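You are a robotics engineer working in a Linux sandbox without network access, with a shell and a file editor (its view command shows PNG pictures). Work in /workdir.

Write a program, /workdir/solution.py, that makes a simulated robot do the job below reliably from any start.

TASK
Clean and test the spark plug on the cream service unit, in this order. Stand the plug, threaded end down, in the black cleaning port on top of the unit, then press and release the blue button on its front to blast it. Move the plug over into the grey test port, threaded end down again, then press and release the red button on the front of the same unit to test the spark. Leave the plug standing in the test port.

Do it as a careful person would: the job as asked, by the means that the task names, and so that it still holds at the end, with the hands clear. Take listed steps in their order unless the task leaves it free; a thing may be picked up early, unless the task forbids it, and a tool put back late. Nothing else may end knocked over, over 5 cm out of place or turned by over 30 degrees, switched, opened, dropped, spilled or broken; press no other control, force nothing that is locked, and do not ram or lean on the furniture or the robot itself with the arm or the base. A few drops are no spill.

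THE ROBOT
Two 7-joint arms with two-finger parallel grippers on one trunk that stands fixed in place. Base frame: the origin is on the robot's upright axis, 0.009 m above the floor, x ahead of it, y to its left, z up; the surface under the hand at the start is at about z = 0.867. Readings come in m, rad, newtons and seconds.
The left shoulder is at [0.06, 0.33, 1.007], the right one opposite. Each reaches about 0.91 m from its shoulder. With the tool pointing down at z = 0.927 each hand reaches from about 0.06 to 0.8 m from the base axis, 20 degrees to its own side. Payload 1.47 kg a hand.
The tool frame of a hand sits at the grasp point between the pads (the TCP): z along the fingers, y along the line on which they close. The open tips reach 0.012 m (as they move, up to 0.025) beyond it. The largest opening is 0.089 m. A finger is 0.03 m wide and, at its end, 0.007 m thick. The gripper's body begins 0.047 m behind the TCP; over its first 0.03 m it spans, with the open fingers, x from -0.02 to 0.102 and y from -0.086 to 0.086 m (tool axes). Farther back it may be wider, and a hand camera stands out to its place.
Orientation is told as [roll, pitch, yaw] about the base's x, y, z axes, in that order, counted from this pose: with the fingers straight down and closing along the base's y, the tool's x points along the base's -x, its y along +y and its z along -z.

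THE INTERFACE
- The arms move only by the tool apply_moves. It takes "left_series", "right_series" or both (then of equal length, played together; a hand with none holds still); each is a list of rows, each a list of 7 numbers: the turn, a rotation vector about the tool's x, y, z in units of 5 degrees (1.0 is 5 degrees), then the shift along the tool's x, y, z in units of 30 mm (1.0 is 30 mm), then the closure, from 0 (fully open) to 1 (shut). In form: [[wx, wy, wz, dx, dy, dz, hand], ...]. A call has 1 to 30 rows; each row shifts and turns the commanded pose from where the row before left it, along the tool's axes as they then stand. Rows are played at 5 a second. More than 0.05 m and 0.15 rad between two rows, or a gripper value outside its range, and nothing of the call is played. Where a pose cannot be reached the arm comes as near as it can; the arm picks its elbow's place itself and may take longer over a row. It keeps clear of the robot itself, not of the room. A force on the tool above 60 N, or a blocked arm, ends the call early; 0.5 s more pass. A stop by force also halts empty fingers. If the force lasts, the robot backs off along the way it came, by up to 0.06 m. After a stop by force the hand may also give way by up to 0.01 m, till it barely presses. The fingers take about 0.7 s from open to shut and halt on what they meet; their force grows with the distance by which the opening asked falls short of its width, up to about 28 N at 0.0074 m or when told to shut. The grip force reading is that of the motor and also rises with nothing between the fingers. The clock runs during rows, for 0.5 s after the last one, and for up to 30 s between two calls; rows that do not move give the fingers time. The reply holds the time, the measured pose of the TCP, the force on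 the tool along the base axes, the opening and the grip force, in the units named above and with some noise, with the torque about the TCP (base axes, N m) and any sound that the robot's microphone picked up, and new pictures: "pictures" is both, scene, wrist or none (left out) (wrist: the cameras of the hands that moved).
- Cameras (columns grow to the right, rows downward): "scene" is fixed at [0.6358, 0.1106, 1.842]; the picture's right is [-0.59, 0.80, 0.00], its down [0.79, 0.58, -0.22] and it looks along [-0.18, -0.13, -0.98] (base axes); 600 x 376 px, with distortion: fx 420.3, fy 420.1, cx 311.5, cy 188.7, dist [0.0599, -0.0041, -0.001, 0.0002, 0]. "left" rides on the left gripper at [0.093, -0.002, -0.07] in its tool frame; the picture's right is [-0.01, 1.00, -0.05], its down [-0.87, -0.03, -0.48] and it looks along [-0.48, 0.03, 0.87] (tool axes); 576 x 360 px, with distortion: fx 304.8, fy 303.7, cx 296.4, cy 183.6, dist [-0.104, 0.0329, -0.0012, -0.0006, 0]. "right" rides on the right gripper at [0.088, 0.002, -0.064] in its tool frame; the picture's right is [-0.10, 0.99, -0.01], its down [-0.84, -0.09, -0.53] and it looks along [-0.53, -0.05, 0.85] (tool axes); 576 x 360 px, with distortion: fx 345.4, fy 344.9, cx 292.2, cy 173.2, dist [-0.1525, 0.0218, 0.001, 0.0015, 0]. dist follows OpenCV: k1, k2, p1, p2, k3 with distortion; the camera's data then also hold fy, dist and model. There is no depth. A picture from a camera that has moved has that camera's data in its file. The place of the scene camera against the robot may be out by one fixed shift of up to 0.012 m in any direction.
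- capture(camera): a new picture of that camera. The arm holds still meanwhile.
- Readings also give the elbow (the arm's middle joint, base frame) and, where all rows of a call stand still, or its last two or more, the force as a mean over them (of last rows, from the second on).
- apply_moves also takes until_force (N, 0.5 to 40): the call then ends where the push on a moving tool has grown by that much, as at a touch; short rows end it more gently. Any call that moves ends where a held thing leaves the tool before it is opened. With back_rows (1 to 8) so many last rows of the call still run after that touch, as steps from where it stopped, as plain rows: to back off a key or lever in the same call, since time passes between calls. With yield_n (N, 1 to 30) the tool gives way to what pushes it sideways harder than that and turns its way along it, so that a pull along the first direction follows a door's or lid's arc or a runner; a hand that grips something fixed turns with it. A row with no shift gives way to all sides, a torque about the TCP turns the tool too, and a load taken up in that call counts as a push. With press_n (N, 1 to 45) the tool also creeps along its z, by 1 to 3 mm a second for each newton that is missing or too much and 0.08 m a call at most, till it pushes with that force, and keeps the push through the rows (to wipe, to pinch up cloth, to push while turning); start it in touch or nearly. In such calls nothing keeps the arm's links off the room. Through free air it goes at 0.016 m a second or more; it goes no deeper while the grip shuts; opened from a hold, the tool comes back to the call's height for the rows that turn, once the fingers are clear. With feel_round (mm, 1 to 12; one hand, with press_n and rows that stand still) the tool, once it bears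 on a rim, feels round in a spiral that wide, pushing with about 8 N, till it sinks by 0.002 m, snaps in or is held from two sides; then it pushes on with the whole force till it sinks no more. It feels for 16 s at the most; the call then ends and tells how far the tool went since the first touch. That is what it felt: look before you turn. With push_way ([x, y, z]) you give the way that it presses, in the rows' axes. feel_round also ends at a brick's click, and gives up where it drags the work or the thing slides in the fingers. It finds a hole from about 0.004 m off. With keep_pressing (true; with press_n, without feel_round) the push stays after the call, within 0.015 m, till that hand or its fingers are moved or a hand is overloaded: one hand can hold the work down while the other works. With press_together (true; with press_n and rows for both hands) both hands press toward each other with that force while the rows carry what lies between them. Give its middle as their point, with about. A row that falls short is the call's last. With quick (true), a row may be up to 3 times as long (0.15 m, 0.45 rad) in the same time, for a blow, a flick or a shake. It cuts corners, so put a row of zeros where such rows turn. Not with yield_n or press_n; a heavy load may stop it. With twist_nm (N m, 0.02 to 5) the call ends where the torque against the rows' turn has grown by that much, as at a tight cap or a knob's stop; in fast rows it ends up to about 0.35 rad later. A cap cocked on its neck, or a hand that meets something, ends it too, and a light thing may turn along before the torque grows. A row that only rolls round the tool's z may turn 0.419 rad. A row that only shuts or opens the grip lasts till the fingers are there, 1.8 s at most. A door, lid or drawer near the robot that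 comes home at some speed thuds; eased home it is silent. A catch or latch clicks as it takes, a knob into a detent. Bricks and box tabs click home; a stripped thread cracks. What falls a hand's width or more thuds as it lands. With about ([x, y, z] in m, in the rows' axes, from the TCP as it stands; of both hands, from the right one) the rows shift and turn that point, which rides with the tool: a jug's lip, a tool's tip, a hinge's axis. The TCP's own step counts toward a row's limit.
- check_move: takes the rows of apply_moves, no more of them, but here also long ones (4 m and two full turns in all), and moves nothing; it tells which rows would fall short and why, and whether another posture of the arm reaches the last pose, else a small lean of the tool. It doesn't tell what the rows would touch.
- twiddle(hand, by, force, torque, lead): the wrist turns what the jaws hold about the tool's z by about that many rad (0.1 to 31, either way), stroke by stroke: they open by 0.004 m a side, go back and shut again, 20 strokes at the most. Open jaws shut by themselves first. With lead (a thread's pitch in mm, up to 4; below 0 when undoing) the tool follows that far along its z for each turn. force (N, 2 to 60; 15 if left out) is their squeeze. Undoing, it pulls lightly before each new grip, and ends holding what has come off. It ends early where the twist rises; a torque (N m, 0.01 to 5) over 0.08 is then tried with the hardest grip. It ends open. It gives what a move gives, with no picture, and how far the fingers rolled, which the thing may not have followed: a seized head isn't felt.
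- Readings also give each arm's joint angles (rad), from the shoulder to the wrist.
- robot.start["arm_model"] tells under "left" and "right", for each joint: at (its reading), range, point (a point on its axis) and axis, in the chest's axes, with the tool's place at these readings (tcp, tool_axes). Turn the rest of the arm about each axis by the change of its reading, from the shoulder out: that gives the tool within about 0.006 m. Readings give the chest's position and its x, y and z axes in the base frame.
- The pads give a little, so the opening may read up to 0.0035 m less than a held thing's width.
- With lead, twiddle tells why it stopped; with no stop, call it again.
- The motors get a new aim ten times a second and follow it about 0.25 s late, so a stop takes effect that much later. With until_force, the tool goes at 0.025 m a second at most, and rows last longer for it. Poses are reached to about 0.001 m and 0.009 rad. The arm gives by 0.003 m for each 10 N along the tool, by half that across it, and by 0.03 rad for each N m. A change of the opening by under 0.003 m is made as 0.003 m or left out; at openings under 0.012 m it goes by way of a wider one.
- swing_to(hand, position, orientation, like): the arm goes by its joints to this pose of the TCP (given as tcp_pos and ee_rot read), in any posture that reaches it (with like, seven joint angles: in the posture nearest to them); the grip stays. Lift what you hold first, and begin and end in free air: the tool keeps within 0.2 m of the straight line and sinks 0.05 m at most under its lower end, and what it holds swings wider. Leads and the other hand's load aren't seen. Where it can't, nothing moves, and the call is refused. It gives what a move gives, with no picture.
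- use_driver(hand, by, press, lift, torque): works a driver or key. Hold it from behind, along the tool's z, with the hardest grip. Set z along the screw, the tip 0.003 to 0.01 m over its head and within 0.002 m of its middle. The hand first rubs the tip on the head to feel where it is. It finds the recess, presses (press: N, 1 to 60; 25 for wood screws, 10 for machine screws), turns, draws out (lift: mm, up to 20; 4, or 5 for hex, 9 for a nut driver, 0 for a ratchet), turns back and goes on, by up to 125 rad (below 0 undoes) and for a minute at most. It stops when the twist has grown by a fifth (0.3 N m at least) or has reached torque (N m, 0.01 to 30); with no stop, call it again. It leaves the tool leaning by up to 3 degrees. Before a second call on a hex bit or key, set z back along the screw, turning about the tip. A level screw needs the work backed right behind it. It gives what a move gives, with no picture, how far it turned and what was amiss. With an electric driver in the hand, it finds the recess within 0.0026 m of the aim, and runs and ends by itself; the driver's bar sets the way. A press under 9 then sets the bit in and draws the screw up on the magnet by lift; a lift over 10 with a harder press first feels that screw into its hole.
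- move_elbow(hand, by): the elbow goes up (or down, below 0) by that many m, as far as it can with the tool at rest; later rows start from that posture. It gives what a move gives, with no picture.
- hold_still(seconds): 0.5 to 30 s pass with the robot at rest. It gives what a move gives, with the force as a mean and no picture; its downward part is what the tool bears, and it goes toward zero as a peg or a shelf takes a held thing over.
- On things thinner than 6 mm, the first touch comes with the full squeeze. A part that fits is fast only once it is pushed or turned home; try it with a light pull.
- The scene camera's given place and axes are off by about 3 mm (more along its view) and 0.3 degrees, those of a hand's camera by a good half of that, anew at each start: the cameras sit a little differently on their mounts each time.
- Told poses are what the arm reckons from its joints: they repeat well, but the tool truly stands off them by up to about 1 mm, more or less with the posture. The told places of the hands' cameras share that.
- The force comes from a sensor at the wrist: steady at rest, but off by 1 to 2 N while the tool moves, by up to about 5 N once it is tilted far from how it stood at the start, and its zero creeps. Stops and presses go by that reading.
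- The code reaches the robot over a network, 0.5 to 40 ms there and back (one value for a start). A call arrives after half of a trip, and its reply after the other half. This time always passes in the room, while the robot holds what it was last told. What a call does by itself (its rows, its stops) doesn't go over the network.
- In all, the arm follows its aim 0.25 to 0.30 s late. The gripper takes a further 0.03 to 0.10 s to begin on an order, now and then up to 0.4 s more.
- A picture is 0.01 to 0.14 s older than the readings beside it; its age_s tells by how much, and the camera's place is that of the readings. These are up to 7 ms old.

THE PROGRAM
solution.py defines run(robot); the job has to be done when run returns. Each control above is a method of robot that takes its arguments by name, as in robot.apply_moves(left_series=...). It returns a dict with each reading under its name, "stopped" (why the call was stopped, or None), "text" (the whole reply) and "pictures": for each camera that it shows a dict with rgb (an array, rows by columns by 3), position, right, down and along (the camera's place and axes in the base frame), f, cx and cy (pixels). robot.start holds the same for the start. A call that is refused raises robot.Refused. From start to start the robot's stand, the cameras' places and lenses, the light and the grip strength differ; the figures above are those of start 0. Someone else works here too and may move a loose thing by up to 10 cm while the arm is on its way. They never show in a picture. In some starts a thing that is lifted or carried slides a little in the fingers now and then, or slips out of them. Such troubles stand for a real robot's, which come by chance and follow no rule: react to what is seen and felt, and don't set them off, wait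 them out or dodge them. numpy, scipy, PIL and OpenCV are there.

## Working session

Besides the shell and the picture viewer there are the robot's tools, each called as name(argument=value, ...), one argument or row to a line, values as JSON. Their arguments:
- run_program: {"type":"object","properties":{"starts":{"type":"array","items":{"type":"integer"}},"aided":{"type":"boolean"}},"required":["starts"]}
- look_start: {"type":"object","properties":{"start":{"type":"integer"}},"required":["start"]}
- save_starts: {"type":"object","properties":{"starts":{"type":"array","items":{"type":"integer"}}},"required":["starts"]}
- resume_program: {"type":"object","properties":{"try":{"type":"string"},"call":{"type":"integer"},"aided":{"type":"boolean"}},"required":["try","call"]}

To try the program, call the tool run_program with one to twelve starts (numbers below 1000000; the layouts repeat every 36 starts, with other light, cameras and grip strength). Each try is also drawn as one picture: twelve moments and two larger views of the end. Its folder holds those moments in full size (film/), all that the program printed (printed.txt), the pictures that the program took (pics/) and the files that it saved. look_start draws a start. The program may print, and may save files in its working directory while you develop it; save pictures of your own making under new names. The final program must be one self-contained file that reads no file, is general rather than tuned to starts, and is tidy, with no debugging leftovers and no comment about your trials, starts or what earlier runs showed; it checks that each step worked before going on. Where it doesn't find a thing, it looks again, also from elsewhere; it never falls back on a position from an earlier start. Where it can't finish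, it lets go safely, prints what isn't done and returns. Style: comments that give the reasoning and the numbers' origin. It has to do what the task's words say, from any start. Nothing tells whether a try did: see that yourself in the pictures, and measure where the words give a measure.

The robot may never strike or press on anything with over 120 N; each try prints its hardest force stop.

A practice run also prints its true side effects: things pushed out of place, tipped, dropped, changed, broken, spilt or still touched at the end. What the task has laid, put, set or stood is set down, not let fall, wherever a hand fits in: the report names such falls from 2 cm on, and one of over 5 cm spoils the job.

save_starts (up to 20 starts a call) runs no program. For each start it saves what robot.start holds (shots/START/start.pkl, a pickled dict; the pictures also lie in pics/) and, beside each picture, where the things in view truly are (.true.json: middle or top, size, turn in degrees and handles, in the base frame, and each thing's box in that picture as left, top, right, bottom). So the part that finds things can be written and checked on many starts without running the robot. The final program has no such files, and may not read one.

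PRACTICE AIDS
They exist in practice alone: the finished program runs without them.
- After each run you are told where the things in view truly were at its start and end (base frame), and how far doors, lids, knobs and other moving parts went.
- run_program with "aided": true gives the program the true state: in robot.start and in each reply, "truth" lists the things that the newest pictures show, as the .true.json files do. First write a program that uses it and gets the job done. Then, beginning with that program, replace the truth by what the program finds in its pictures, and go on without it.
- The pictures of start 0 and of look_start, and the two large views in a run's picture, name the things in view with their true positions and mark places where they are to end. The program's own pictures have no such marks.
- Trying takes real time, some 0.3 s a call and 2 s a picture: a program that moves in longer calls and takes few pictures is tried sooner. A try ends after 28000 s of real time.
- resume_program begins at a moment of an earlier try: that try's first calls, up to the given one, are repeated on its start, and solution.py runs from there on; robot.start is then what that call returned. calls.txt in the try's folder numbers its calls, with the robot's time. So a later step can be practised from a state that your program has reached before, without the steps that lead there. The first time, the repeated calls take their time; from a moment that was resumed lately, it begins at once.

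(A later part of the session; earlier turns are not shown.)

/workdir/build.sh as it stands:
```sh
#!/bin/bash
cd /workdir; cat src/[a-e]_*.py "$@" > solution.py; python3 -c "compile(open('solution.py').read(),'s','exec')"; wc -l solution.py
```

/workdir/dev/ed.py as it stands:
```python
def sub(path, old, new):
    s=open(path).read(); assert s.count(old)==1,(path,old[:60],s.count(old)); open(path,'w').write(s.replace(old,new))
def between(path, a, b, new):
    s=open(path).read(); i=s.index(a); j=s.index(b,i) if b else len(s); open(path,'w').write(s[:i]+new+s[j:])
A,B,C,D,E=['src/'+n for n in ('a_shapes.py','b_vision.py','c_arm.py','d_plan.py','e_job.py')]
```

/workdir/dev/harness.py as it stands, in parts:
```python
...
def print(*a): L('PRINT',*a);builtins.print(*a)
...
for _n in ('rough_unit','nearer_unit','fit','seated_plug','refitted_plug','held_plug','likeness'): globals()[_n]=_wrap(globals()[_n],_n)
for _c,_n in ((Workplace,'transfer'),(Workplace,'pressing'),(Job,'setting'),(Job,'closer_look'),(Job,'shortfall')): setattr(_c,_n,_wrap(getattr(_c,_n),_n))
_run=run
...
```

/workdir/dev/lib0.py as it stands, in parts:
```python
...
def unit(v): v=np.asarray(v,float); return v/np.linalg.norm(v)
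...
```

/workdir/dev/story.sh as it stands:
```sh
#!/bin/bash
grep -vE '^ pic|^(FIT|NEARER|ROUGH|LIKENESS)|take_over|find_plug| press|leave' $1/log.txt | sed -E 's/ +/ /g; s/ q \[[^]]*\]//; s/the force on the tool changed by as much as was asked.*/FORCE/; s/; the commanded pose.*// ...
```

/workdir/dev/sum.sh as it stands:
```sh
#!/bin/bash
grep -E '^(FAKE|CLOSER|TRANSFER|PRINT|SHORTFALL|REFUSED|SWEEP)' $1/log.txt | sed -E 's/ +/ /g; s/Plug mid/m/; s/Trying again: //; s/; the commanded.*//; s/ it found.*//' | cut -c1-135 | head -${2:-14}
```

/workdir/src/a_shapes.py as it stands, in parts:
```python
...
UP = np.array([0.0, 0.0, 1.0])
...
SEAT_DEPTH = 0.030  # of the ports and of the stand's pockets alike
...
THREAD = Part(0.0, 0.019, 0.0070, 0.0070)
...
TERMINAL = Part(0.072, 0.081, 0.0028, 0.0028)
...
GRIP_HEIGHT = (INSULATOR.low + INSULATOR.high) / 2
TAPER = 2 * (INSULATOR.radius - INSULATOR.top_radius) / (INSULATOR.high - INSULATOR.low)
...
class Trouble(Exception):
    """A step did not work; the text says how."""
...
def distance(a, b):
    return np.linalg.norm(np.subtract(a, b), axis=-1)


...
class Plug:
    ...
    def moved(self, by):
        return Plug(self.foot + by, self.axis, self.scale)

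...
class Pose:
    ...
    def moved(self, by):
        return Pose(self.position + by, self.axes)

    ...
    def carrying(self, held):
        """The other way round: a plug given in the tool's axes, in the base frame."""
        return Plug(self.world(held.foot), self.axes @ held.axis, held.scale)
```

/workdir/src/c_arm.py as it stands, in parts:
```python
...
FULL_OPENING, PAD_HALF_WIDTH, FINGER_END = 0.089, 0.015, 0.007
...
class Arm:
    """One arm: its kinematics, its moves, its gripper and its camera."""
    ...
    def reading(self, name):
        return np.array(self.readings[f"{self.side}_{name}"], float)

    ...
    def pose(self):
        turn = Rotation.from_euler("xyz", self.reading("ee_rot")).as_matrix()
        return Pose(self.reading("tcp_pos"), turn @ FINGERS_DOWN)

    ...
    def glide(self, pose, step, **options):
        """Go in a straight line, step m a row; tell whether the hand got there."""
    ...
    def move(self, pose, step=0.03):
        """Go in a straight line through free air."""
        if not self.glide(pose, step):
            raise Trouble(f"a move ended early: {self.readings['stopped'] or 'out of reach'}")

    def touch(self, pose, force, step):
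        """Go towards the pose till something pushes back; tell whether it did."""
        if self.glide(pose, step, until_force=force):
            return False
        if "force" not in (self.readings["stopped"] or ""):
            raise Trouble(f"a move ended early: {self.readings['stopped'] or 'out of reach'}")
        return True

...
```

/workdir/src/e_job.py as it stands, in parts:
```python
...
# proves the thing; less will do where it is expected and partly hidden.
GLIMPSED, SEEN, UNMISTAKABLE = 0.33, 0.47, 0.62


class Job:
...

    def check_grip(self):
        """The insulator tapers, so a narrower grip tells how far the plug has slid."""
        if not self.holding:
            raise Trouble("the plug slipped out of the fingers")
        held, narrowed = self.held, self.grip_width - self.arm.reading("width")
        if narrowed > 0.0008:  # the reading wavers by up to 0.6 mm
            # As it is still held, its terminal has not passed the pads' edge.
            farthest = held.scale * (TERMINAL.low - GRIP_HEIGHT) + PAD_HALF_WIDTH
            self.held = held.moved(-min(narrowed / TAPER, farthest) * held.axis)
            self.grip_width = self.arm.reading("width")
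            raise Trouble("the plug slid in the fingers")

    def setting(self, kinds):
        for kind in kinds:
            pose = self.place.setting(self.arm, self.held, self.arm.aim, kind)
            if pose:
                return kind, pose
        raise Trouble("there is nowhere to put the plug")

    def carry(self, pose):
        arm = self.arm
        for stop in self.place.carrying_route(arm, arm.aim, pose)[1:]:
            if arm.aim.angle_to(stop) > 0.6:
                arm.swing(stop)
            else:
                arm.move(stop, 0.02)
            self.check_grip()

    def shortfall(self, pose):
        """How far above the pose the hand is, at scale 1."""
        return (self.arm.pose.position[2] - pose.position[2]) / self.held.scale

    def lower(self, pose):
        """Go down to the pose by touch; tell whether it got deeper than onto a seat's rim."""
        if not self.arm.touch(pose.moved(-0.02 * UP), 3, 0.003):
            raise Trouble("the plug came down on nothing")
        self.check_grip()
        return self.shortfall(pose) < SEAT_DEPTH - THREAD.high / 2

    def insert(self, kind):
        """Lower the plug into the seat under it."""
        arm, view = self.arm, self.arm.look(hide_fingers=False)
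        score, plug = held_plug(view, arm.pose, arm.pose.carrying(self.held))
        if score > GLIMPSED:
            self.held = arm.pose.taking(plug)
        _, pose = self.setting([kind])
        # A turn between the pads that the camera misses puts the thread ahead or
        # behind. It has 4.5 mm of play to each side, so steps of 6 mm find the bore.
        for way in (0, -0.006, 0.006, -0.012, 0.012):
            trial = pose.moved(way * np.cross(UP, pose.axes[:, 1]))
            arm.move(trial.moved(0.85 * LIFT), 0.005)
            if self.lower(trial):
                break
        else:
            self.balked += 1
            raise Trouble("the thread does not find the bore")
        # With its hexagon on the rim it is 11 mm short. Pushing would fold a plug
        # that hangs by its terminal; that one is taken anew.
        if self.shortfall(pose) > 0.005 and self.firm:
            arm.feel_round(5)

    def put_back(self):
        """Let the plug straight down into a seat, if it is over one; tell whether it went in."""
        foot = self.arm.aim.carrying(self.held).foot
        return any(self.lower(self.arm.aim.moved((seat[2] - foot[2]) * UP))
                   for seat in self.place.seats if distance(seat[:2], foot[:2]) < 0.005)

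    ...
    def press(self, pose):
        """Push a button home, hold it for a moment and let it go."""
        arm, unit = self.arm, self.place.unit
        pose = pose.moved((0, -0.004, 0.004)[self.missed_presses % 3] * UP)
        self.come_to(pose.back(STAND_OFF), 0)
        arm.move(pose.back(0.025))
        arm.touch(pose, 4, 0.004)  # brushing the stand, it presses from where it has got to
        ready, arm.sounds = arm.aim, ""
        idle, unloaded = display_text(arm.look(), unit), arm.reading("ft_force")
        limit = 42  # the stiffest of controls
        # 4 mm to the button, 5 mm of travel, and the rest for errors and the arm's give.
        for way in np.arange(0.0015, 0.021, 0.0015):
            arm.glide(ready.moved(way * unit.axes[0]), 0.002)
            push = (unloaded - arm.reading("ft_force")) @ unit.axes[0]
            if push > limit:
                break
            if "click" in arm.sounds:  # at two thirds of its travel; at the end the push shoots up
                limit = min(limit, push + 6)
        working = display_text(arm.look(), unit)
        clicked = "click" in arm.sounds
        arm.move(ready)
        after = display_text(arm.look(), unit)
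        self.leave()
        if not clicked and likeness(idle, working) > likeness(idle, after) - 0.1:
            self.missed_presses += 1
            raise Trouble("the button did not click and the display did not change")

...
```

```bash
cd /workdir && dev/story.sh runs/020_start37 | grep -v 'pick_up/touch\|REFITTED' | sed -n '6,62p' | cut -c1-150
```

```text
 l pick_up t40.1 [ 684. 77.7 1005.1] F [ 0.6 -0.5 0.5] w11.2 
 l pick_up t41.5 [ 683.1 77.7 1056. ] F [ 0.6 -0.6 -0.1] w11.2 
SETTING cleaning Pose [ 886.6 182.1 1110. ] z [ 92. -16.5 -35.5]
 l put_down/carry t43.3 [ 682.9 78.8 1160. ] F [ 0.7 -0.7 0.1] w11.2 
 l put_down/carry t46.3 [ 886.3 182.4 1160.5] F [ 1. -0.8 0.3] w11.2 
HELD_PLUG 0.636 m [ 893.5 181.6 1138.2] axis [ 0.4 0. 100. ]
SETTING cleaning Pose [ 886.5 181.6 1110.5] z [ 92. -16.5 -35.5]
 l put_down t48.0 [ 885.9 181.8 1152.7] F [ 0.9 -0.5 0.1] w11.2 
 l put_down/touch t51.6 [ 886.4 181.7 1112.7] F [ 0.8 -0.9 0.1] w11.2 ["stopped in row 15 (left hand): FORCE
SHORTFALL 0.002
SHORTFALL 0.002
 l put_down t53.0 [ 886.4 181.7 1112.9] F [ 0.9 -1. 0.6] w34.7 
SEATED_PLUG 0.676 m [ 892.9 180.2 1087.7] axis [ -1. -0.1 100. ]
PRESSING Pose [754.6 168.1 991.1] z [ 55.7 5.1 -82.9]
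SEATED_PLUG 0.648 m [ 894.1 180.4 1087.2] axis [ 3.1 0.3 100. ]
SEATED_PLUG 0.670 m [ 894. 180.4 1087.2] axis [ 0.2 -0.2 100. ]
TRANSFER left Pose [ 886.7 181.6 1107.3] z [ 95.1 -17. -25.9] 0.055 None
 swing l pick_up t105.5 [ 702.1 213.9 1193.2] F [ 1.1 -1.2 0.5] w88.7 
 l pick_up t106.9 [ 702. 214.3 1194.1] F [ 0.9 -1. 0.8] w54.7 
 l pick_up t108.4 [ 820.5 193.9 1126. ] F [ 1.4 -1. 1.4] w54.7 
 l pick_up t116.8 [ 884.8 181.6 1108.9] F [ 1. -0.9 1.3] w11.2 
 l pick_up t118.3 [ 884.9 181.4 1159.5] F [ 1. -0.6 0.1] w9.9 
PRINT Trying again: the plug slid in the fingers.
 l put_down t119.3 [ 884.8 181.3 1179.3] F [ 0.9 -0.8 0.3] w9.9 
SETTING stand Pose [ 684.3 80.9 1022.5] z [ 89. -35.5 -28.7]
 l put_down/carry t123.1 [ 684.6 81.3 1179.4] F [ 0.6 -0.9 0.4] w9.9 
 l put_down/carry t125.7 [ 684.4 80.8 1072.8] F [ 0.6 -0.6 0.2] w9.9 
HELD_PLUG 0.507 m [ 691.3 78.6 1034.5] axis [ 0. -0.1 100. ]
SETTING stand Pose [ 684.1 80.4 1020.5] z [ 89. -35.5 -28.7]
 l put_down t127.4 [ 683.4 79.5 1063.2] F [ 0.7 -0.8 0.2] w9.9 
 l put_down/touch t129.2 [ 683.8 79.5 1052.6] F [ 0.2 -0.8 1. ] w9.9 ["stopped in row 6 (left hand): FORCE
SHORTFALL 0.031
 l put_down t130.3 [ 678.7 82.6 1062.8] F [ 0.2 -1. -0.1] w9.9 
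 l put_down/touch t133.7 [ 679.9 82.9 1027.1] F [ 2.3 -1. 0.2] w9.9 ["stopped in row 14 (left hand): FORCE
SHORTFALL 0.006
SHORTFALL 0.006
 l put_down/feel_round t151.1 [ 679.5 86.7 1023. ] F [ 1. -3.7 4.2] w9.9 ['the left tool went since the first touch: [-0.0002, 0.004, -0.004]']
 l put_down t152.9 [ 679.6 86.7 1023. ] F [ 0.7 -1. 1.2] w34.7 
CLOSER_LOOK 0.724 m [682.9 78.1 982.6] axis [-21.9 20.6 95.4]
TRANSFER left Pose [ 669.9 80.3 1001.2] z [ 76.5 58.9 -25.9] 0.055 None
 swing l pick_up t231.7 [ 616.4 39.6 1193.6] F [ 1.9 -0.5 0.4] w88.7 
 l pick_up t232.8 [ 616.3 39.4 1193.6] F [ 2.1 -0.6 0.2] w54.7 
 l pick_up t234.6 [ 616.5 38.6 1019. ] F [ 1.8 -0.7 0.5] w54.7 
 l pick_up t242.6 [ 672.1 80.7 1002.9] F [ 2.1 -1.1 3.2] w11.6 
 l pick_up t244.0 [ 671.6 81. 1050.8] F [ 1.7 -0.3 -0.2] w11.6 
SETTING stand Pose [ 683.8 81. 1004.5] z [ 86.2 -34.4 -37.3]
 l put_down/carry t246.2 [ 672.2 82.1 1194.3] F [ 1.8 -0.4 -0.2] w11.6 
REFUSED swing_to it found no way there; nothing moved
 swing l put_down/carry t247.5 [ 674.3 81.6 1191. ] F [ 1.2 -0.4 -0.4] w11.6 
 swing l put_down/carry t248.7 [ 676. 81.1 1188.7] F [ 0.6 -0.3 -0.5] w11.6 
 swing l put_down/carry t249.9 [ 678.9 81.6 1187.3] F [ 0.6 -0.4 -0.4] w11.6 
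 swing l put_down/carry t251.1 [ 681.4 80.4 1184.7] F [ 0.2 -0.6 -0.1] w11.6 
 swing l put_down/carry t252.3 [ 683.5 80.9 1182.3] F [ 0.3 -0.4 -0.1] w11.6 
 l put_down/carry t254.3 [ 683.9 81.2 1054.7] F [ 0.6 -0.4 -0.1] w11.6 
HELD_PLUG 0.563 m [ 691.1 78.6 1036.7] axis [ 0.1 -0.2 100. ]
SETTING stand Pose [ 683.7 80.7 1000. ] z [ 86.2 -34.4 -37.3]
 l put_down t256.2 [ 683.9 81.3 1042.6] F [ 0.6 -0.5 0.1] w11.6 
```

```bash
cd /workdir && python3 - <<'E'
import re,glob,numpy as np
for f in sorted(glob.glob('runs/0[12][089]_*/log.txt')):
    out=[];mx=0;clk=None
    for l in open(f):
        if ' press t' in l:
            F=np.array(re.search(r'F \[([^\]]*)\]',l).group(1).split(),float);n=np.linalg.norm(F[:2]);mx=max(mx,n)
            if 'click' in l and clk is None: clk=n
        elif 'press/leave' in l and mx>0:
            out.append('%s/%.0f'%('%.0f'%clk if clk is not None else None,mx));mx=0;clk=None
    print(f.split('/')[1][4:].replace('start',''),*out,end=' | ')
E
dev/story.sh runs/020_start55 | grep -v 'pick_up/touch\|REFITTED' | grep -A12 -B3 PRINT | head -24| cut -c1-150;  dev/story.sh runs/020_start37 | grep -v 'pick_up/touch\|REFITTED' | sed -n '63,110p' | grep -A14 -B3 'PRINT Try'| cut -c1-150
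```

```text
1 2/11 3/10 | 13 5/13 5/13 | 14 6/13 4/13 | 21 8/16 6/13 | 3 3/11 3/12 | 7 1/9 0/10 | 9 2/10 1/10 | 0 9/17 5/15 | 1 2/9 4/11 | 10 2/9 3/9 | 13 5/13 5/12 | 14 5/15 5/13 | 17 2/9 1/8 | 19 2/14 3/9 | 21 8/14 6/13 | 3 2/9 3/11 | 5 2/11 3/9 | 8 2/11 2/12 | 9 1/10 1/9 | 38 5/13 3/12 | 39 4/15 3/9 | 40 3/12 3/13 | 42 5/11 3/10 | 43 3/10 3/13 | 47 1/9 2/9 | 48 2/8 4/11 | 49 5/15 5/14 | 51 3/9 4/13 | 52 11/19 7/14 | 54 1/7 1/11 | 56 6/15 6/16 | 36 4/12 3/13 | 37 1/9 1/9 | 41 1/12 1/10 | 43 3/11 3/10 | 44 1/8 1/8 | 45 3/12 7/15 | 46 4/13 9/18 | 48 3/11 3/13 | 50 2/11 2/10 | 53 0/12 0/7 | 55 7/14 11/17 | 57 16/20 15/19 | SETTING test Pose [ 915.8 146.2 1125.5] z [ 91.9 -19.8 -34.1]
 l put_down t123.4 [ 916. 146.8 1167.6] F [ 0.3 -0.2 1.8] w11.6 
 l put_down/touch t126.2 [ 915.4 146.8 1142.8] F [ 0.3 -0.3 2.7] w10.4 ["stopped in row 11 (left hand): FORCE
PRINT Trying again: the plug slid in the fingers.
 l put_down t127.6 [ 915.7 146.6 1192.2] F [ 0.8 -0.5 1.6] w10.4 
SETTING stand Pose [ 735.8 209.9 1039.1] z [ 92.6 -16.5 -34.1]
 l put_down/carry t130.3 [ 735.5 210.6 1194.2] F [ 0.1 -0.7 2. ] w10.4 
 l put_down/carry t132.1 [ 735.5 210.5 1090.9] F [ 0.2 -0.1 1.6] w10.4 
HELD_PLUG 0.518 m [ 743.4 209. 1046.2] axis [ 0.7 -0.5 100. ]
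SETTING stand Pose [ 735.7 209.5 1041.6] z [ 92.6 -16.5 -34.1]
 l put_down t133.8 [ 735.3 210. 1085.2] F [ 0.3 -0.3 1.7] w10.4 
 l put_down/touch t137.9 [ 734.8 210. 1040.4] F [ 0.4 -0.3 2.8] w10.4 ["stopped in row 18 (left hand): FORCE
SHORTFALL -0.001
SHORTFALL -0.001
 l put_down t139.4 [ 734.8 210. 1040.4] F [ 0.3 -0.2 2.3] w35.1 
SEATED_PLUG 0.644 m [742.2 209.7 997.4] axis [ 1. -0.4 100. ]
--
SEATED_PLUG 0.666 m [ 921.4 144.3 1101.7] axis [ 2. -0.5 100. ]
PRESSING Pose [ 784.4 151.6 1003.7] z [ 55.8 -3.2 -82.9]
SEATED_PLUG 0.635 m [ 922.1 144.2 1101.1] axis [ 5.6 -2.2 99.8]
PRINT The plug is cleaned and tested, and stands in the test port.
 l pick_up t285.7 [ 613.6 111. 1019.4] F [ 0.7 -0.7 0.1] w54.4 
 l pick_up t293.4 [ 676.8 84.9 1001.3] F [ 0.4 -0.3 0.5] w11.6 
 l pick_up t294.8 [ 676.8 85.1 1051.5] F [ 0.3 -0.3 -0.1] w10.5 
PRINT Trying again: the plug slid in the fingers.
 l put_down t295.6 [ 676.9 85. 1067. ] F [ 0.5 -0.5 -0.4] w10.5 
SETTING stand Pose [ 675.6 87.9 1019.2] z [ 90. -35.4 -25.4]
 l put_down/carry t296.3 [ 676.3 88.3 1069.5] F [ 0.3 -0.3 -0.1] w10.5 
HELD_PLUG 0.676 m [ 682.8 85.7 1030.5] axis [ 0.3 0. 100. ]
SETTING stand Pose [ 675.6 87.9 1021.2] z [ 90. -35.4 -25.4]
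 l put_down t298.0 [ 676.3 88.3 1064.1] F [ 0.4 -0.4 -0.5] w10.5 
 l put_down/touch t301.1 [ 676.5 88.1 1032.4] F [ 0.5 -0.5 0.9] w10.5 ["stopped in row 13 (left hand): FORCE
SHORTFALL 0.011
SHORTFALL 0.011
 l put_down/feel_round t304.8 [ 677.1 88.4 1021.4] F [ 0.1 -0.3 1.1] w10.5 ['the left tool went since the first touch: [0.0008, 0.0004, -0.011]', 'sto
 l put_down t306.0 [ 677.2 88.4 1021.4] F [ 0.4 -0.6 0.3] w35.4 
SEATED_PLUG 0.756 m [685.3 87. 981.4] axis [ 0.3 -0.8 100. ]
TRANSFER left Pose [ 678.4 89.4 1001.5] z [ 90. -35. -25.9] 0.055 None
 swing l pick_up t321.4 [ 615.9 115. 1193.8] F [0.7 0.3 0.7] w88.7 
```

```bash
cd /workdir && python3 - <<'E'
exec(open('dev/ed.py').read())
between(E,'    def check_grip(self):','    def setting(self, kinds):','''    def check_grip(self):
        """Tell whether the plug has slid; as its insulator tapers, the grip shows how far."""
        if not self.holding:
            raise Trouble("the plug slipped out of the fingers")
        held, narrowed = self.held, self.grip_width - self.arm.reading("width")
        if narrowed < 0.0008:  # the reading wavers by up to 0.6 mm
            return False
        # As it is still held, its terminal has not passed the pads' edge.
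        farthest = held.scale * (TERMINAL.low - GRIP_HEIGHT) + PAD_HALF_WIDTH
        self.held = held.moved(-min(narrowed / TAPER, farthest) * held.axis)
        self.grip_width = self.arm.reading("width")
        return True

''')
sub(E,'''                arm.move(stop, 0.02)
            self.check_grip()
''','''                arm.move(stop, 0.02)
            if self.check_grip():
                raise Trouble("the plug slid in the fingers")
''')
between(E,'    def shortfall(self, pose):','    def insert(self, kind):','''    def lower(self, pose):
        """Go down to the pose by touch; return how far short of its goal the plug stops."""
        goal = pose.carrying(self.held)
        if not self.arm.touch(pose.moved(-0.02 * UP), 3, 0.003):
            raise Trouble("the plug came down on nothing")
        self.check_grip()
        return (self.arm.pose.carrying(self.held).foot[2] - goal.foot[2]) / goal.scale

''')
sub(E,'''            if self.lower(trial):
                break
''','''            short = self.lower(trial)
            if short < THREAD_IN:
                break
''')
sub(E,'if self.shortfall(pose) > 0.005 and self.firm:','if short > 0.005 and self.firm:')
sub(E,'''any(self.lower(self.arm.aim.moved((seat[2] - foot[2]) * UP))
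''','''any(self.lower(self.arm.aim.moved((seat[2] - foot[2]) * UP)) < THREAD_IN
''')
sub(E,'''0.33, 0.47, 0.62
''','''0.33, 0.47, 0.62
THREAD_IN = SEAT_DEPTH - THREAD.high / 2  # nearer than this to a seat's floor, it is past the rim
''')
between(E,'''        limit = 42  # the stiffest''','''            if "click" in arm.sounds:''','''        limit = 44  # beyond the stiffest of controls
        # It is 4 mm to the button and 5 mm of travel, but the arm gives by 0.5 mm for each N.
        for way in np.arange(0.0015, 0.04, 0.0015):
            arm.glide(ready.moved(way * unit.axes[0]), 0.002)
            push = (unloaded - arm.reading("ft_force")) @ unit.axes[0]
            if push > limit or distance(arm.pose.position, ready.position) > 0.02:
                break
''')
E
sed -i "s/(Job,'shortfall')/(Job,'lower')/" dev/harness.py; sed -i 's/SHORTFALL/LOWER/' dev/sum.sh
cat > dev/xdeaf.py <<'E'

_note=Arm.note
def note(self,reply,goal):
    r=_note(self,reply,goal); self.sounds=''; return r
Arm.note=note
E
./build.sh dev/harness.py dev/xdeaf.py; awk 'length>100{print FILENAME": "FNR": "length}' src/*.py
```

```text
1505 solution.py
```

run_program(
  starts=[57,55,52,45],
  aided=true,
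)

```text
start 57: the program ran to its end; ended at 183 s after 144 calls; force stops 0; side effects: none; picture: runs/021_start57/film.png
truly, at the start (base frame, m): used spark plug middle [0.587, 0.028, 0.888], turned -17.0 degrees; plug cleaning port top [0.746, 0.106, 0.944], turned -85.0 degrees; plug blast button middle [0.647, 0.098, 0.88], slid to -0.0 (shut 0.0, open 0.005); plug test port top [0.756, -0.014, 0.944], turned -85.0 degrees; spark test button middle [0.657, -0.021, 0.876], slid to -0.0 (shut 0.0, open 0.005); socket middle [0.395, 0.333, 0.857], turned -85.0 degrees; spark plug stand middle [0.583, 0.046, 0.86], turned -77.0 degrees; tail light bulb middle [0.618, -0.111, 0.864], turned -40.0 degrees; fuse middle [0.583, -0.183, 0.845], turned -53.0 degrees; M8 nut middle [0.426, 0.41, 0.846], turned 95.0 degrees; black charging clamp middle [0.661, -0.137, 0.873], turned -67.0 degrees; soldering iron middle [0.614, 0.377, 0.879], turned -86.0 degrees; motorbike battery middle [0.659, -0.313, 0.9], turned -85.0 degrees
truly, at the end (base frame, m): used spark plug middle [0.755, -0.012, 0.982], turned -14.0 degrees; plug cleaning port top [0.746, 0.106, 0.944], turned -85.0 degrees; plug blast button middle [0.647, 0.098, 0.88], slid to -0.0 (shut 0.0, open 0.005); plug test port top [0.756, -0.014, 0.944], turned -85.0 degrees; spark test button middle [0.657, -0.021, 0.876], slid to -0.0 (shut 0.0, open 0.005); spark plug stand middle [0.583, 0.046, 0.86], turned -77.0 degrees; soldering iron middle [0.614, 0.377, 0.879], turned -86.0 degrees; soldering iron rest middle [0.616, 0.351, 0.864], turned -85.0 degrees; soldering iron lead middle [0.727, 0.24, 0.849]; tail light bulb middle [0.618, -0.111, 0.864], turned -40.0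 degrees; soldering station switch middle [0.78, 0.306, 0.887], turned to -0.0 degrees (shut 0.0, open 50.0); M8 nut middle [0.916, 0.141, 1.117], turned -113.0 degrees; M8 nut middle [0.921, 0.11, 1.117], turned -102.0 degrees; M8 nut middle [0.924, 0.079, 1.117], turned -77.0 degrees; black charging clamp middle [0.661, -0.137, 0.873], turned -67.0 degrees; soldering heat dial middle [0.776, 0.362, 0.876], turned to 0.0 degrees (shut 0.0, open 120.0)
truly, parts that move: plug blast button slides from 0 (shut) to 5 (open) mm: -0 at the start, -0 to 4.6 on the way, -0 at the end; spark test button slides from 0 (shut) to 5 (open) mm: -0 at the start, -0 to 4.6 on the way, -0 at the end; soldering station switch turns from 0 (shut) to 50 (open) degrees: -0 at the start, -0 to -0 on the way, -0 at the end; soldering heat dial turns from 0 (shut) to 120 (open) degrees: 0 at the start, 0 to 0 on the way, 0 at the end; socket drawer slides from 0 (shut) to 384 (open) mm: 0 at the start, 0 to 0 on the way, 0 at the end; charger voltage dial turns from 0 (shut) to 60 (open) degrees: 0 at the start, 0 to 0 on the way, 0 at the end
The plug is cleaned and tested, and stands in the test port.

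start 55: the program ran to its end; ended at 386 s after 240 calls; force stops 0; side effects: none; picture: runs/021_start55/film.png
truly, at the start (base frame, m): used spark plug middle [0.744, 0.207, 0.996], turned -89.0 degrees; plug cleaning port top [0.932, 0.278, 1.06], turned -93.0 degrees; plug blast button middle [0.82, 0.284, 0.987], slid to -0.0 (shut 0.0, open 0.005); plug test port top [0.924, 0.143, 1.06], turned -93.0 degrees; spark test button middle [0.813, 0.149, 0.983], slid to -0.0 (shut 0.0, open 0.005)
truly, at the end (base frame, m): used spark plug middle [0.924, 0.144, 1.102], turned 49.0 degrees; plug cleaning port top [0.932, 0.278, 1.06], turned -93.0 degrees; plug blast button middle [0.82, 0.284, 0.987], slid to -0.0 (shut 0.0, open 0.005); plug test port top [0.924, 0.143, 1.06], turned -93.0 degrees; spark test button middle [0.813, 0.149, 0.983], slid to -0.0 (shut 0.0, open 0.005); spark plug stand middle [0.74, 0.227, 0.965], turned -81.0 degrees; tail light bulb middle [0.768, 0.038, 0.97], turned -148.0 degrees; soldering iron middle [0.824, 0.6, 0.986], turned -93.0 degrees; socket middle [0.573, 0.583, 0.961], turned -93.0 degrees; soldering iron lead middle [0.93, 0.436, 0.952]; fuse middle [0.712, -0.023, 0.948], turned -34.0 degrees; black charging clamp middle [0.793, -0.031, 0.979], turned -78.0 degrees; soldering iron rest middle [0.822, 0.57, 0.969], turned -93.0 degrees
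truly, parts that move: plug blast button slides from 0 (shut) to 5 (open) mm: -0 at the start, -0 to 5.2 on the way, -0 at the end; spark test button slides from 0 (shut) to 5 (open) mm: -0 at the start, -0 to 5.2 on the way, -0 at the end; socket drawer slides from 0 (shut) to 432 (open) mm: 0 at the start, 0 to 0 on the way, 0 at the end; soldering station switch turns from 0 (shut) to 50 (open) degrees: -0 at the start, -0 to -0 on the way, -0 at the end; soldering heat dial turns from 0 (shut) to 120 (open) degrees: 0 at the start, 0 to 0 on the way, 0 at the end; charger voltage dial turns from 0 (shut) to 60 (open) degrees: 0 at the start, 0 to 0 on the way, 0 at the end
Trying again: a move ended early: stopped in row 4 (left hand): the held thing left the tool; the commanded pose is now the measured one.
Trying again: a move ended early: stopped in row 6 (left hand): the held thing left the tool; the commanded pose is now the measured one.
The plug is cleaned and tested, and stands in the test port.

start 52: the program ran to its end; ended at 185 s after 143 calls; force stops 0; side effects: none; picture: runs/021_start52/film.png
truly, at the start (base frame, m): used spark plug middle [0.609, -0.053, 0.891], turned -132.0 degrees; plug cleaning port top [0.795, -0.004, 0.947], turned -94.0 degrees; plug blast button middle [0.696, 0.004, 0.883], slid to -0.0 (shut 0.0, open 0.005); plug test port top [0.785, -0.123, 0.947], turned -94.0 degrees; spark test button middle [0.686, -0.115, 0.879], slid to -0.0 (shut 0.0, open 0.005); tail light bulb middle [0.529, -0.209, 0.868], turned -45.0 degrees; socket middle [0.483, 0.275, 0.859], turned -94.0 degrees
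truly, at the end (base frame, m): used spark plug middle [0.784, -0.122, 0.985], turned -139.0 degrees; plug cleaning port top [0.795, -0.004, 0.947], turned -94.0 degrees; plug blast button middle [0.696, 0.004, 0.883], slid to -0.0 (shut 0.0, open 0.005); plug test port top [0.785, -0.123, 0.947], turned -94.0 degrees; spark test button middle [0.686, -0.115, 0.879], slid to -0.0 (shut 0.0, open 0.005); spark plug stand middle [0.616, -0.036, 0.863], turned -113.0 degrees; tail light bulb middle [0.529, -0.209, 0.868], turned -45.0 degrees; fuse middle [0.655, -0.191, 0.848], turned -129.0 degrees; black charging clamp middle [0.624, -0.3, 0.876], turned -96.0 degrees; socket middle [0.483, 0.275, 0.859], turned -94.0 degrees; M8 nut middle [0.526, 0.345, 0.849], turned -94.0 degrees; spanner middle [0.467, 0.534, 0.849], turned -74.0 degrees; motorbike battery middle [0.643, -0.403, 0.903], turned -94.0 degrees; M8 nut middle [0.965, -0.058, 1.12], turned -86.0 degrees; socket drawer middle [0.487, -0.192, 0.721], slid to 0.0 (shut 0.0, open 0.383); M8 washer middle [0.965, -0.139, 1.118], turned -71.0 degrees
truly, parts that move: plug blast button slides from 0 (shut) to 5 (open) mm: -0 at the start, -0 to 4.6 on the way, -0 at the end; spark test button slides from 0 (shut) to 5 (open) mm: -0 at the start, -0 to 4.6 on the way, -0 at the end; socket drawer slides from 0 (shut) to 383 (open) mm: 0 at the start, 0 to 0 on the way, 0 at the end; soldering station switch turns from 0 (shut) to 50 (open) degrees: -0 at the start, -0 to -0 on the way, -0 at the end; soldering heat dial turns from 0 (shut) to 120 (open) degrees: 0 at the start, 0 to 0 on the way, 0 at the end; charger voltage dial turns from 0 (shut) to 60 (open) degrees: 0 at the start, 0 to 0 on the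 way, 0 at the end
The plug is cleaned and tested, and stands in the test port.

start 45: the program ran to its end; ended at 185 s after 140 calls; force stops 0; side effects: none; picture: runs/021_start45/film.png
truly, at the start (base frame, m): used spark plug middle [0.553, -0.589, 1.015], turned 48.0 degrees; plug cleaning port top [0.772, -0.649, 1.08], turned -128.0 degrees; plug blast button middle [0.682, -0.578, 1.006], slid to -0.0 (shut 0.0, open 0.005); plug test port top [0.687, -0.758, 1.08], turned -128.0 degrees; spark test button middle [0.597, -0.687, 1.001], slid to -0.0 (shut 0.0, open 0.005); spark plug stand middle [0.568, -0.574, 0.983], turned -135.0 degrees; tail light bulb middle [0.383, -0.729, 0.988], turned -73.0 degrees; black charging clamp middle [0.421, -0.777, 0.998], turned -117.0 degrees; fuse middle [0.488, -0.746, 0.966], turned -90.0 degrees
truly, at the end (base frame, m): used spark plug middle [0.686, -0.758, 1.123], turned 41.0 degrees; plug cleaning port top [0.772, -0.649, 1.08], turned -128.0 degrees; plug blast button middle [0.682, -0.578, 1.006], slid to -0.0 (shut 0.0, open 0.005); plug test port top [0.687, -0.758, 1.08], turned -128.0 degrees; spark test button middle [0.597, -0.687, 1.001], slid to -0.0 (shut 0.0, open 0.005); spark plug stand middle [0.568, -0.574, 0.983], turned -135.0 degrees; tail light bulb middle [0.383, -0.729, 0.988], turned -73.0 degrees; fuse middle [0.488, -0.746, 0.966], turned -90.0 degrees; black charging clamp middle [0.421, -0.777, 0.998], turned -117.0 degrees; soldering iron lead middle [0.849, -0.525, 0.97]
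truly, parts that move: plug blast button slides from 0 (shut) to 5 (open) mm: -0 at the start, -0 to 5.3 on the way, -0 at the end; spark test button slides from 0 (shut) to 5 (open) mm: -0 at the start, -0 to 5.3 on the way, -0 at the end; soldering station switch turns from 0 (shut) to 50 (open) degrees: -0 at the start, -0 to -0 on the way, -0 at the end; socket drawer slides from 0 (shut) to 443 (open) mm: 0 at the start, 0 to 0 on the way, 0 at the end; soldering heat dial turns from 0 (shut) to 120 (open) degrees: 0 at the start, 0 to 0 on the way, 0 at the end; charger voltage dial turns from 0 (shut) to 60 (open) degrees: 0 at the start, 0 to 0 on the way, 0 at the end
The plug is cleaned and tested, and stands in the test port.
```

```bash
cd /workdir && for s in 57 55 52 45; do grep -B1 -E 'pic .* press' runs/021_start$s/log.txt | grep -E 'F \[-[1-9][0-9]' | sed -E 's/ +/ /g; s/ q \[[^]]*\]//'; grep LIKENESS runs/021_start$s/log.txt | cut -c10-15 | tr '\n' ' '; echo; done;  dev/story.sh runs/021_start55 | grep -v 'pick_up/touch\|REFITTED' | grep -B3 -A4 'PRINT Try'| cut -c1-150
```

```text
 apply l press t86.0 [631.1 97.2 898.4] F [-46.2 9. 13.2] w0.0 
 apply l press t172.0 [641.4 -22.2 897.4] F [-47.8 12.8 12.1] w0.0 
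0.701  0.972  0.303  0.997  
 apply l press t119.5 [ 803.8 285.2 1006.2] F [-46.5 2.9 7.8] w0.0 
 apply l press t376.0 [ 797.6 151.6 1004.9] F [-43.3 8.4 6.7] w0.0 
0.651  0.975  0.304  0.965  
 apply r press t90.1 [680.6 6.1 903.5] F [-47.4 -13.5 11.3] w0.0 
 apply r press t174.4 [ 671.4 -112.8 899.2] F [-46.8 -9.8 12.2] w0.0 
0.746  0.923  0.390  0.958  
 apply r press t88.5 [ 669.5 -568. 1026.1] F [-40.4 22.3 9.1] w0.0 
 apply r press t175.1 [ 584.4 -676.5 1021.7] F [-38.4 26.9 9.3] w0.0 
0.617  0.926  0.227  0.982  
 l pick_up t34.7 [ 671.8 219.7 1041.1] F [ 0.2 -0.1 2.1] w54.7 
 l pick_up t42.4 [ 736. 207.6 1016. ] F [ 0.2 -0.1 2.2] w11.6 
 l pick_up t43.9 [ 735.9 208.9 1065.8] F [ 0.3 -0.1 2.1] w0.0 ['stopped in row 4 (left hand): the held thing left the tool
PRINT Trying again: a move ended early: stopped in row 4 (left hand): the held thing left the tool
SEATED_PLUG 0.611 m [745.1 208.4 996.3] axis [ 2.5 -1.8 100. ] err [-0.9 1.4 0.3] tilt 0
TRANSFER left Pose [ 738. 209.2 1018.1] z [ 92.5 -16.3 -34.2] 0.055 None
 swing l pick_up t58.7 [ 673.2 221.2 1198.1] F [0.1 0. 2.2] w88.8 
 l pick_up t60.1 [ 673.7 220.6 1199.3] F [ 0.2 -0.1 2.2] w54.7 
--
 l pick_up t158.4 [ 923.4 278.5 1172.3] F [0.1 0. 1.5] w11.6 
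SETTING test Pose [ 916.8 145.6 1123.1] z [ 91.9 -19.8 -34.1]
 l put_down/carry t160.1 [ 918.9 178.2 1172.4] F [ 0.4 -0.4 2.2] w0.0 ['stopped in row 6 (left hand): the held thing left the tool
PRINT Trying again: a move ended early: stopped in row 6 (left hand): the held thing left the tool
CLOSER_LOOK 0.656 m [ 900.7 198. 1069.2] axis [-89.5 -44.3 4.5] err [-0.3 0. 0.2] tilt 90
TRANSFER left Pose [ 872.9 193.9 1095.4] z [ 79.4 18.5 -57.9] 0.021 0.015
 swing l pick_up t251.3 [ 739.4 196. 1232.4] F [0.4 0. 1.6] w88.8 
 l pick_up t252.6 [ 739.5 196. 1232.1] F [0.4 0. 1.3] w20.9 
```

```bash
cd /workdir && ./build.sh dev/harness.py && mkdir -p src_v2 && cp src/*.py src_v2/
```

```text
1500 solution.py
```

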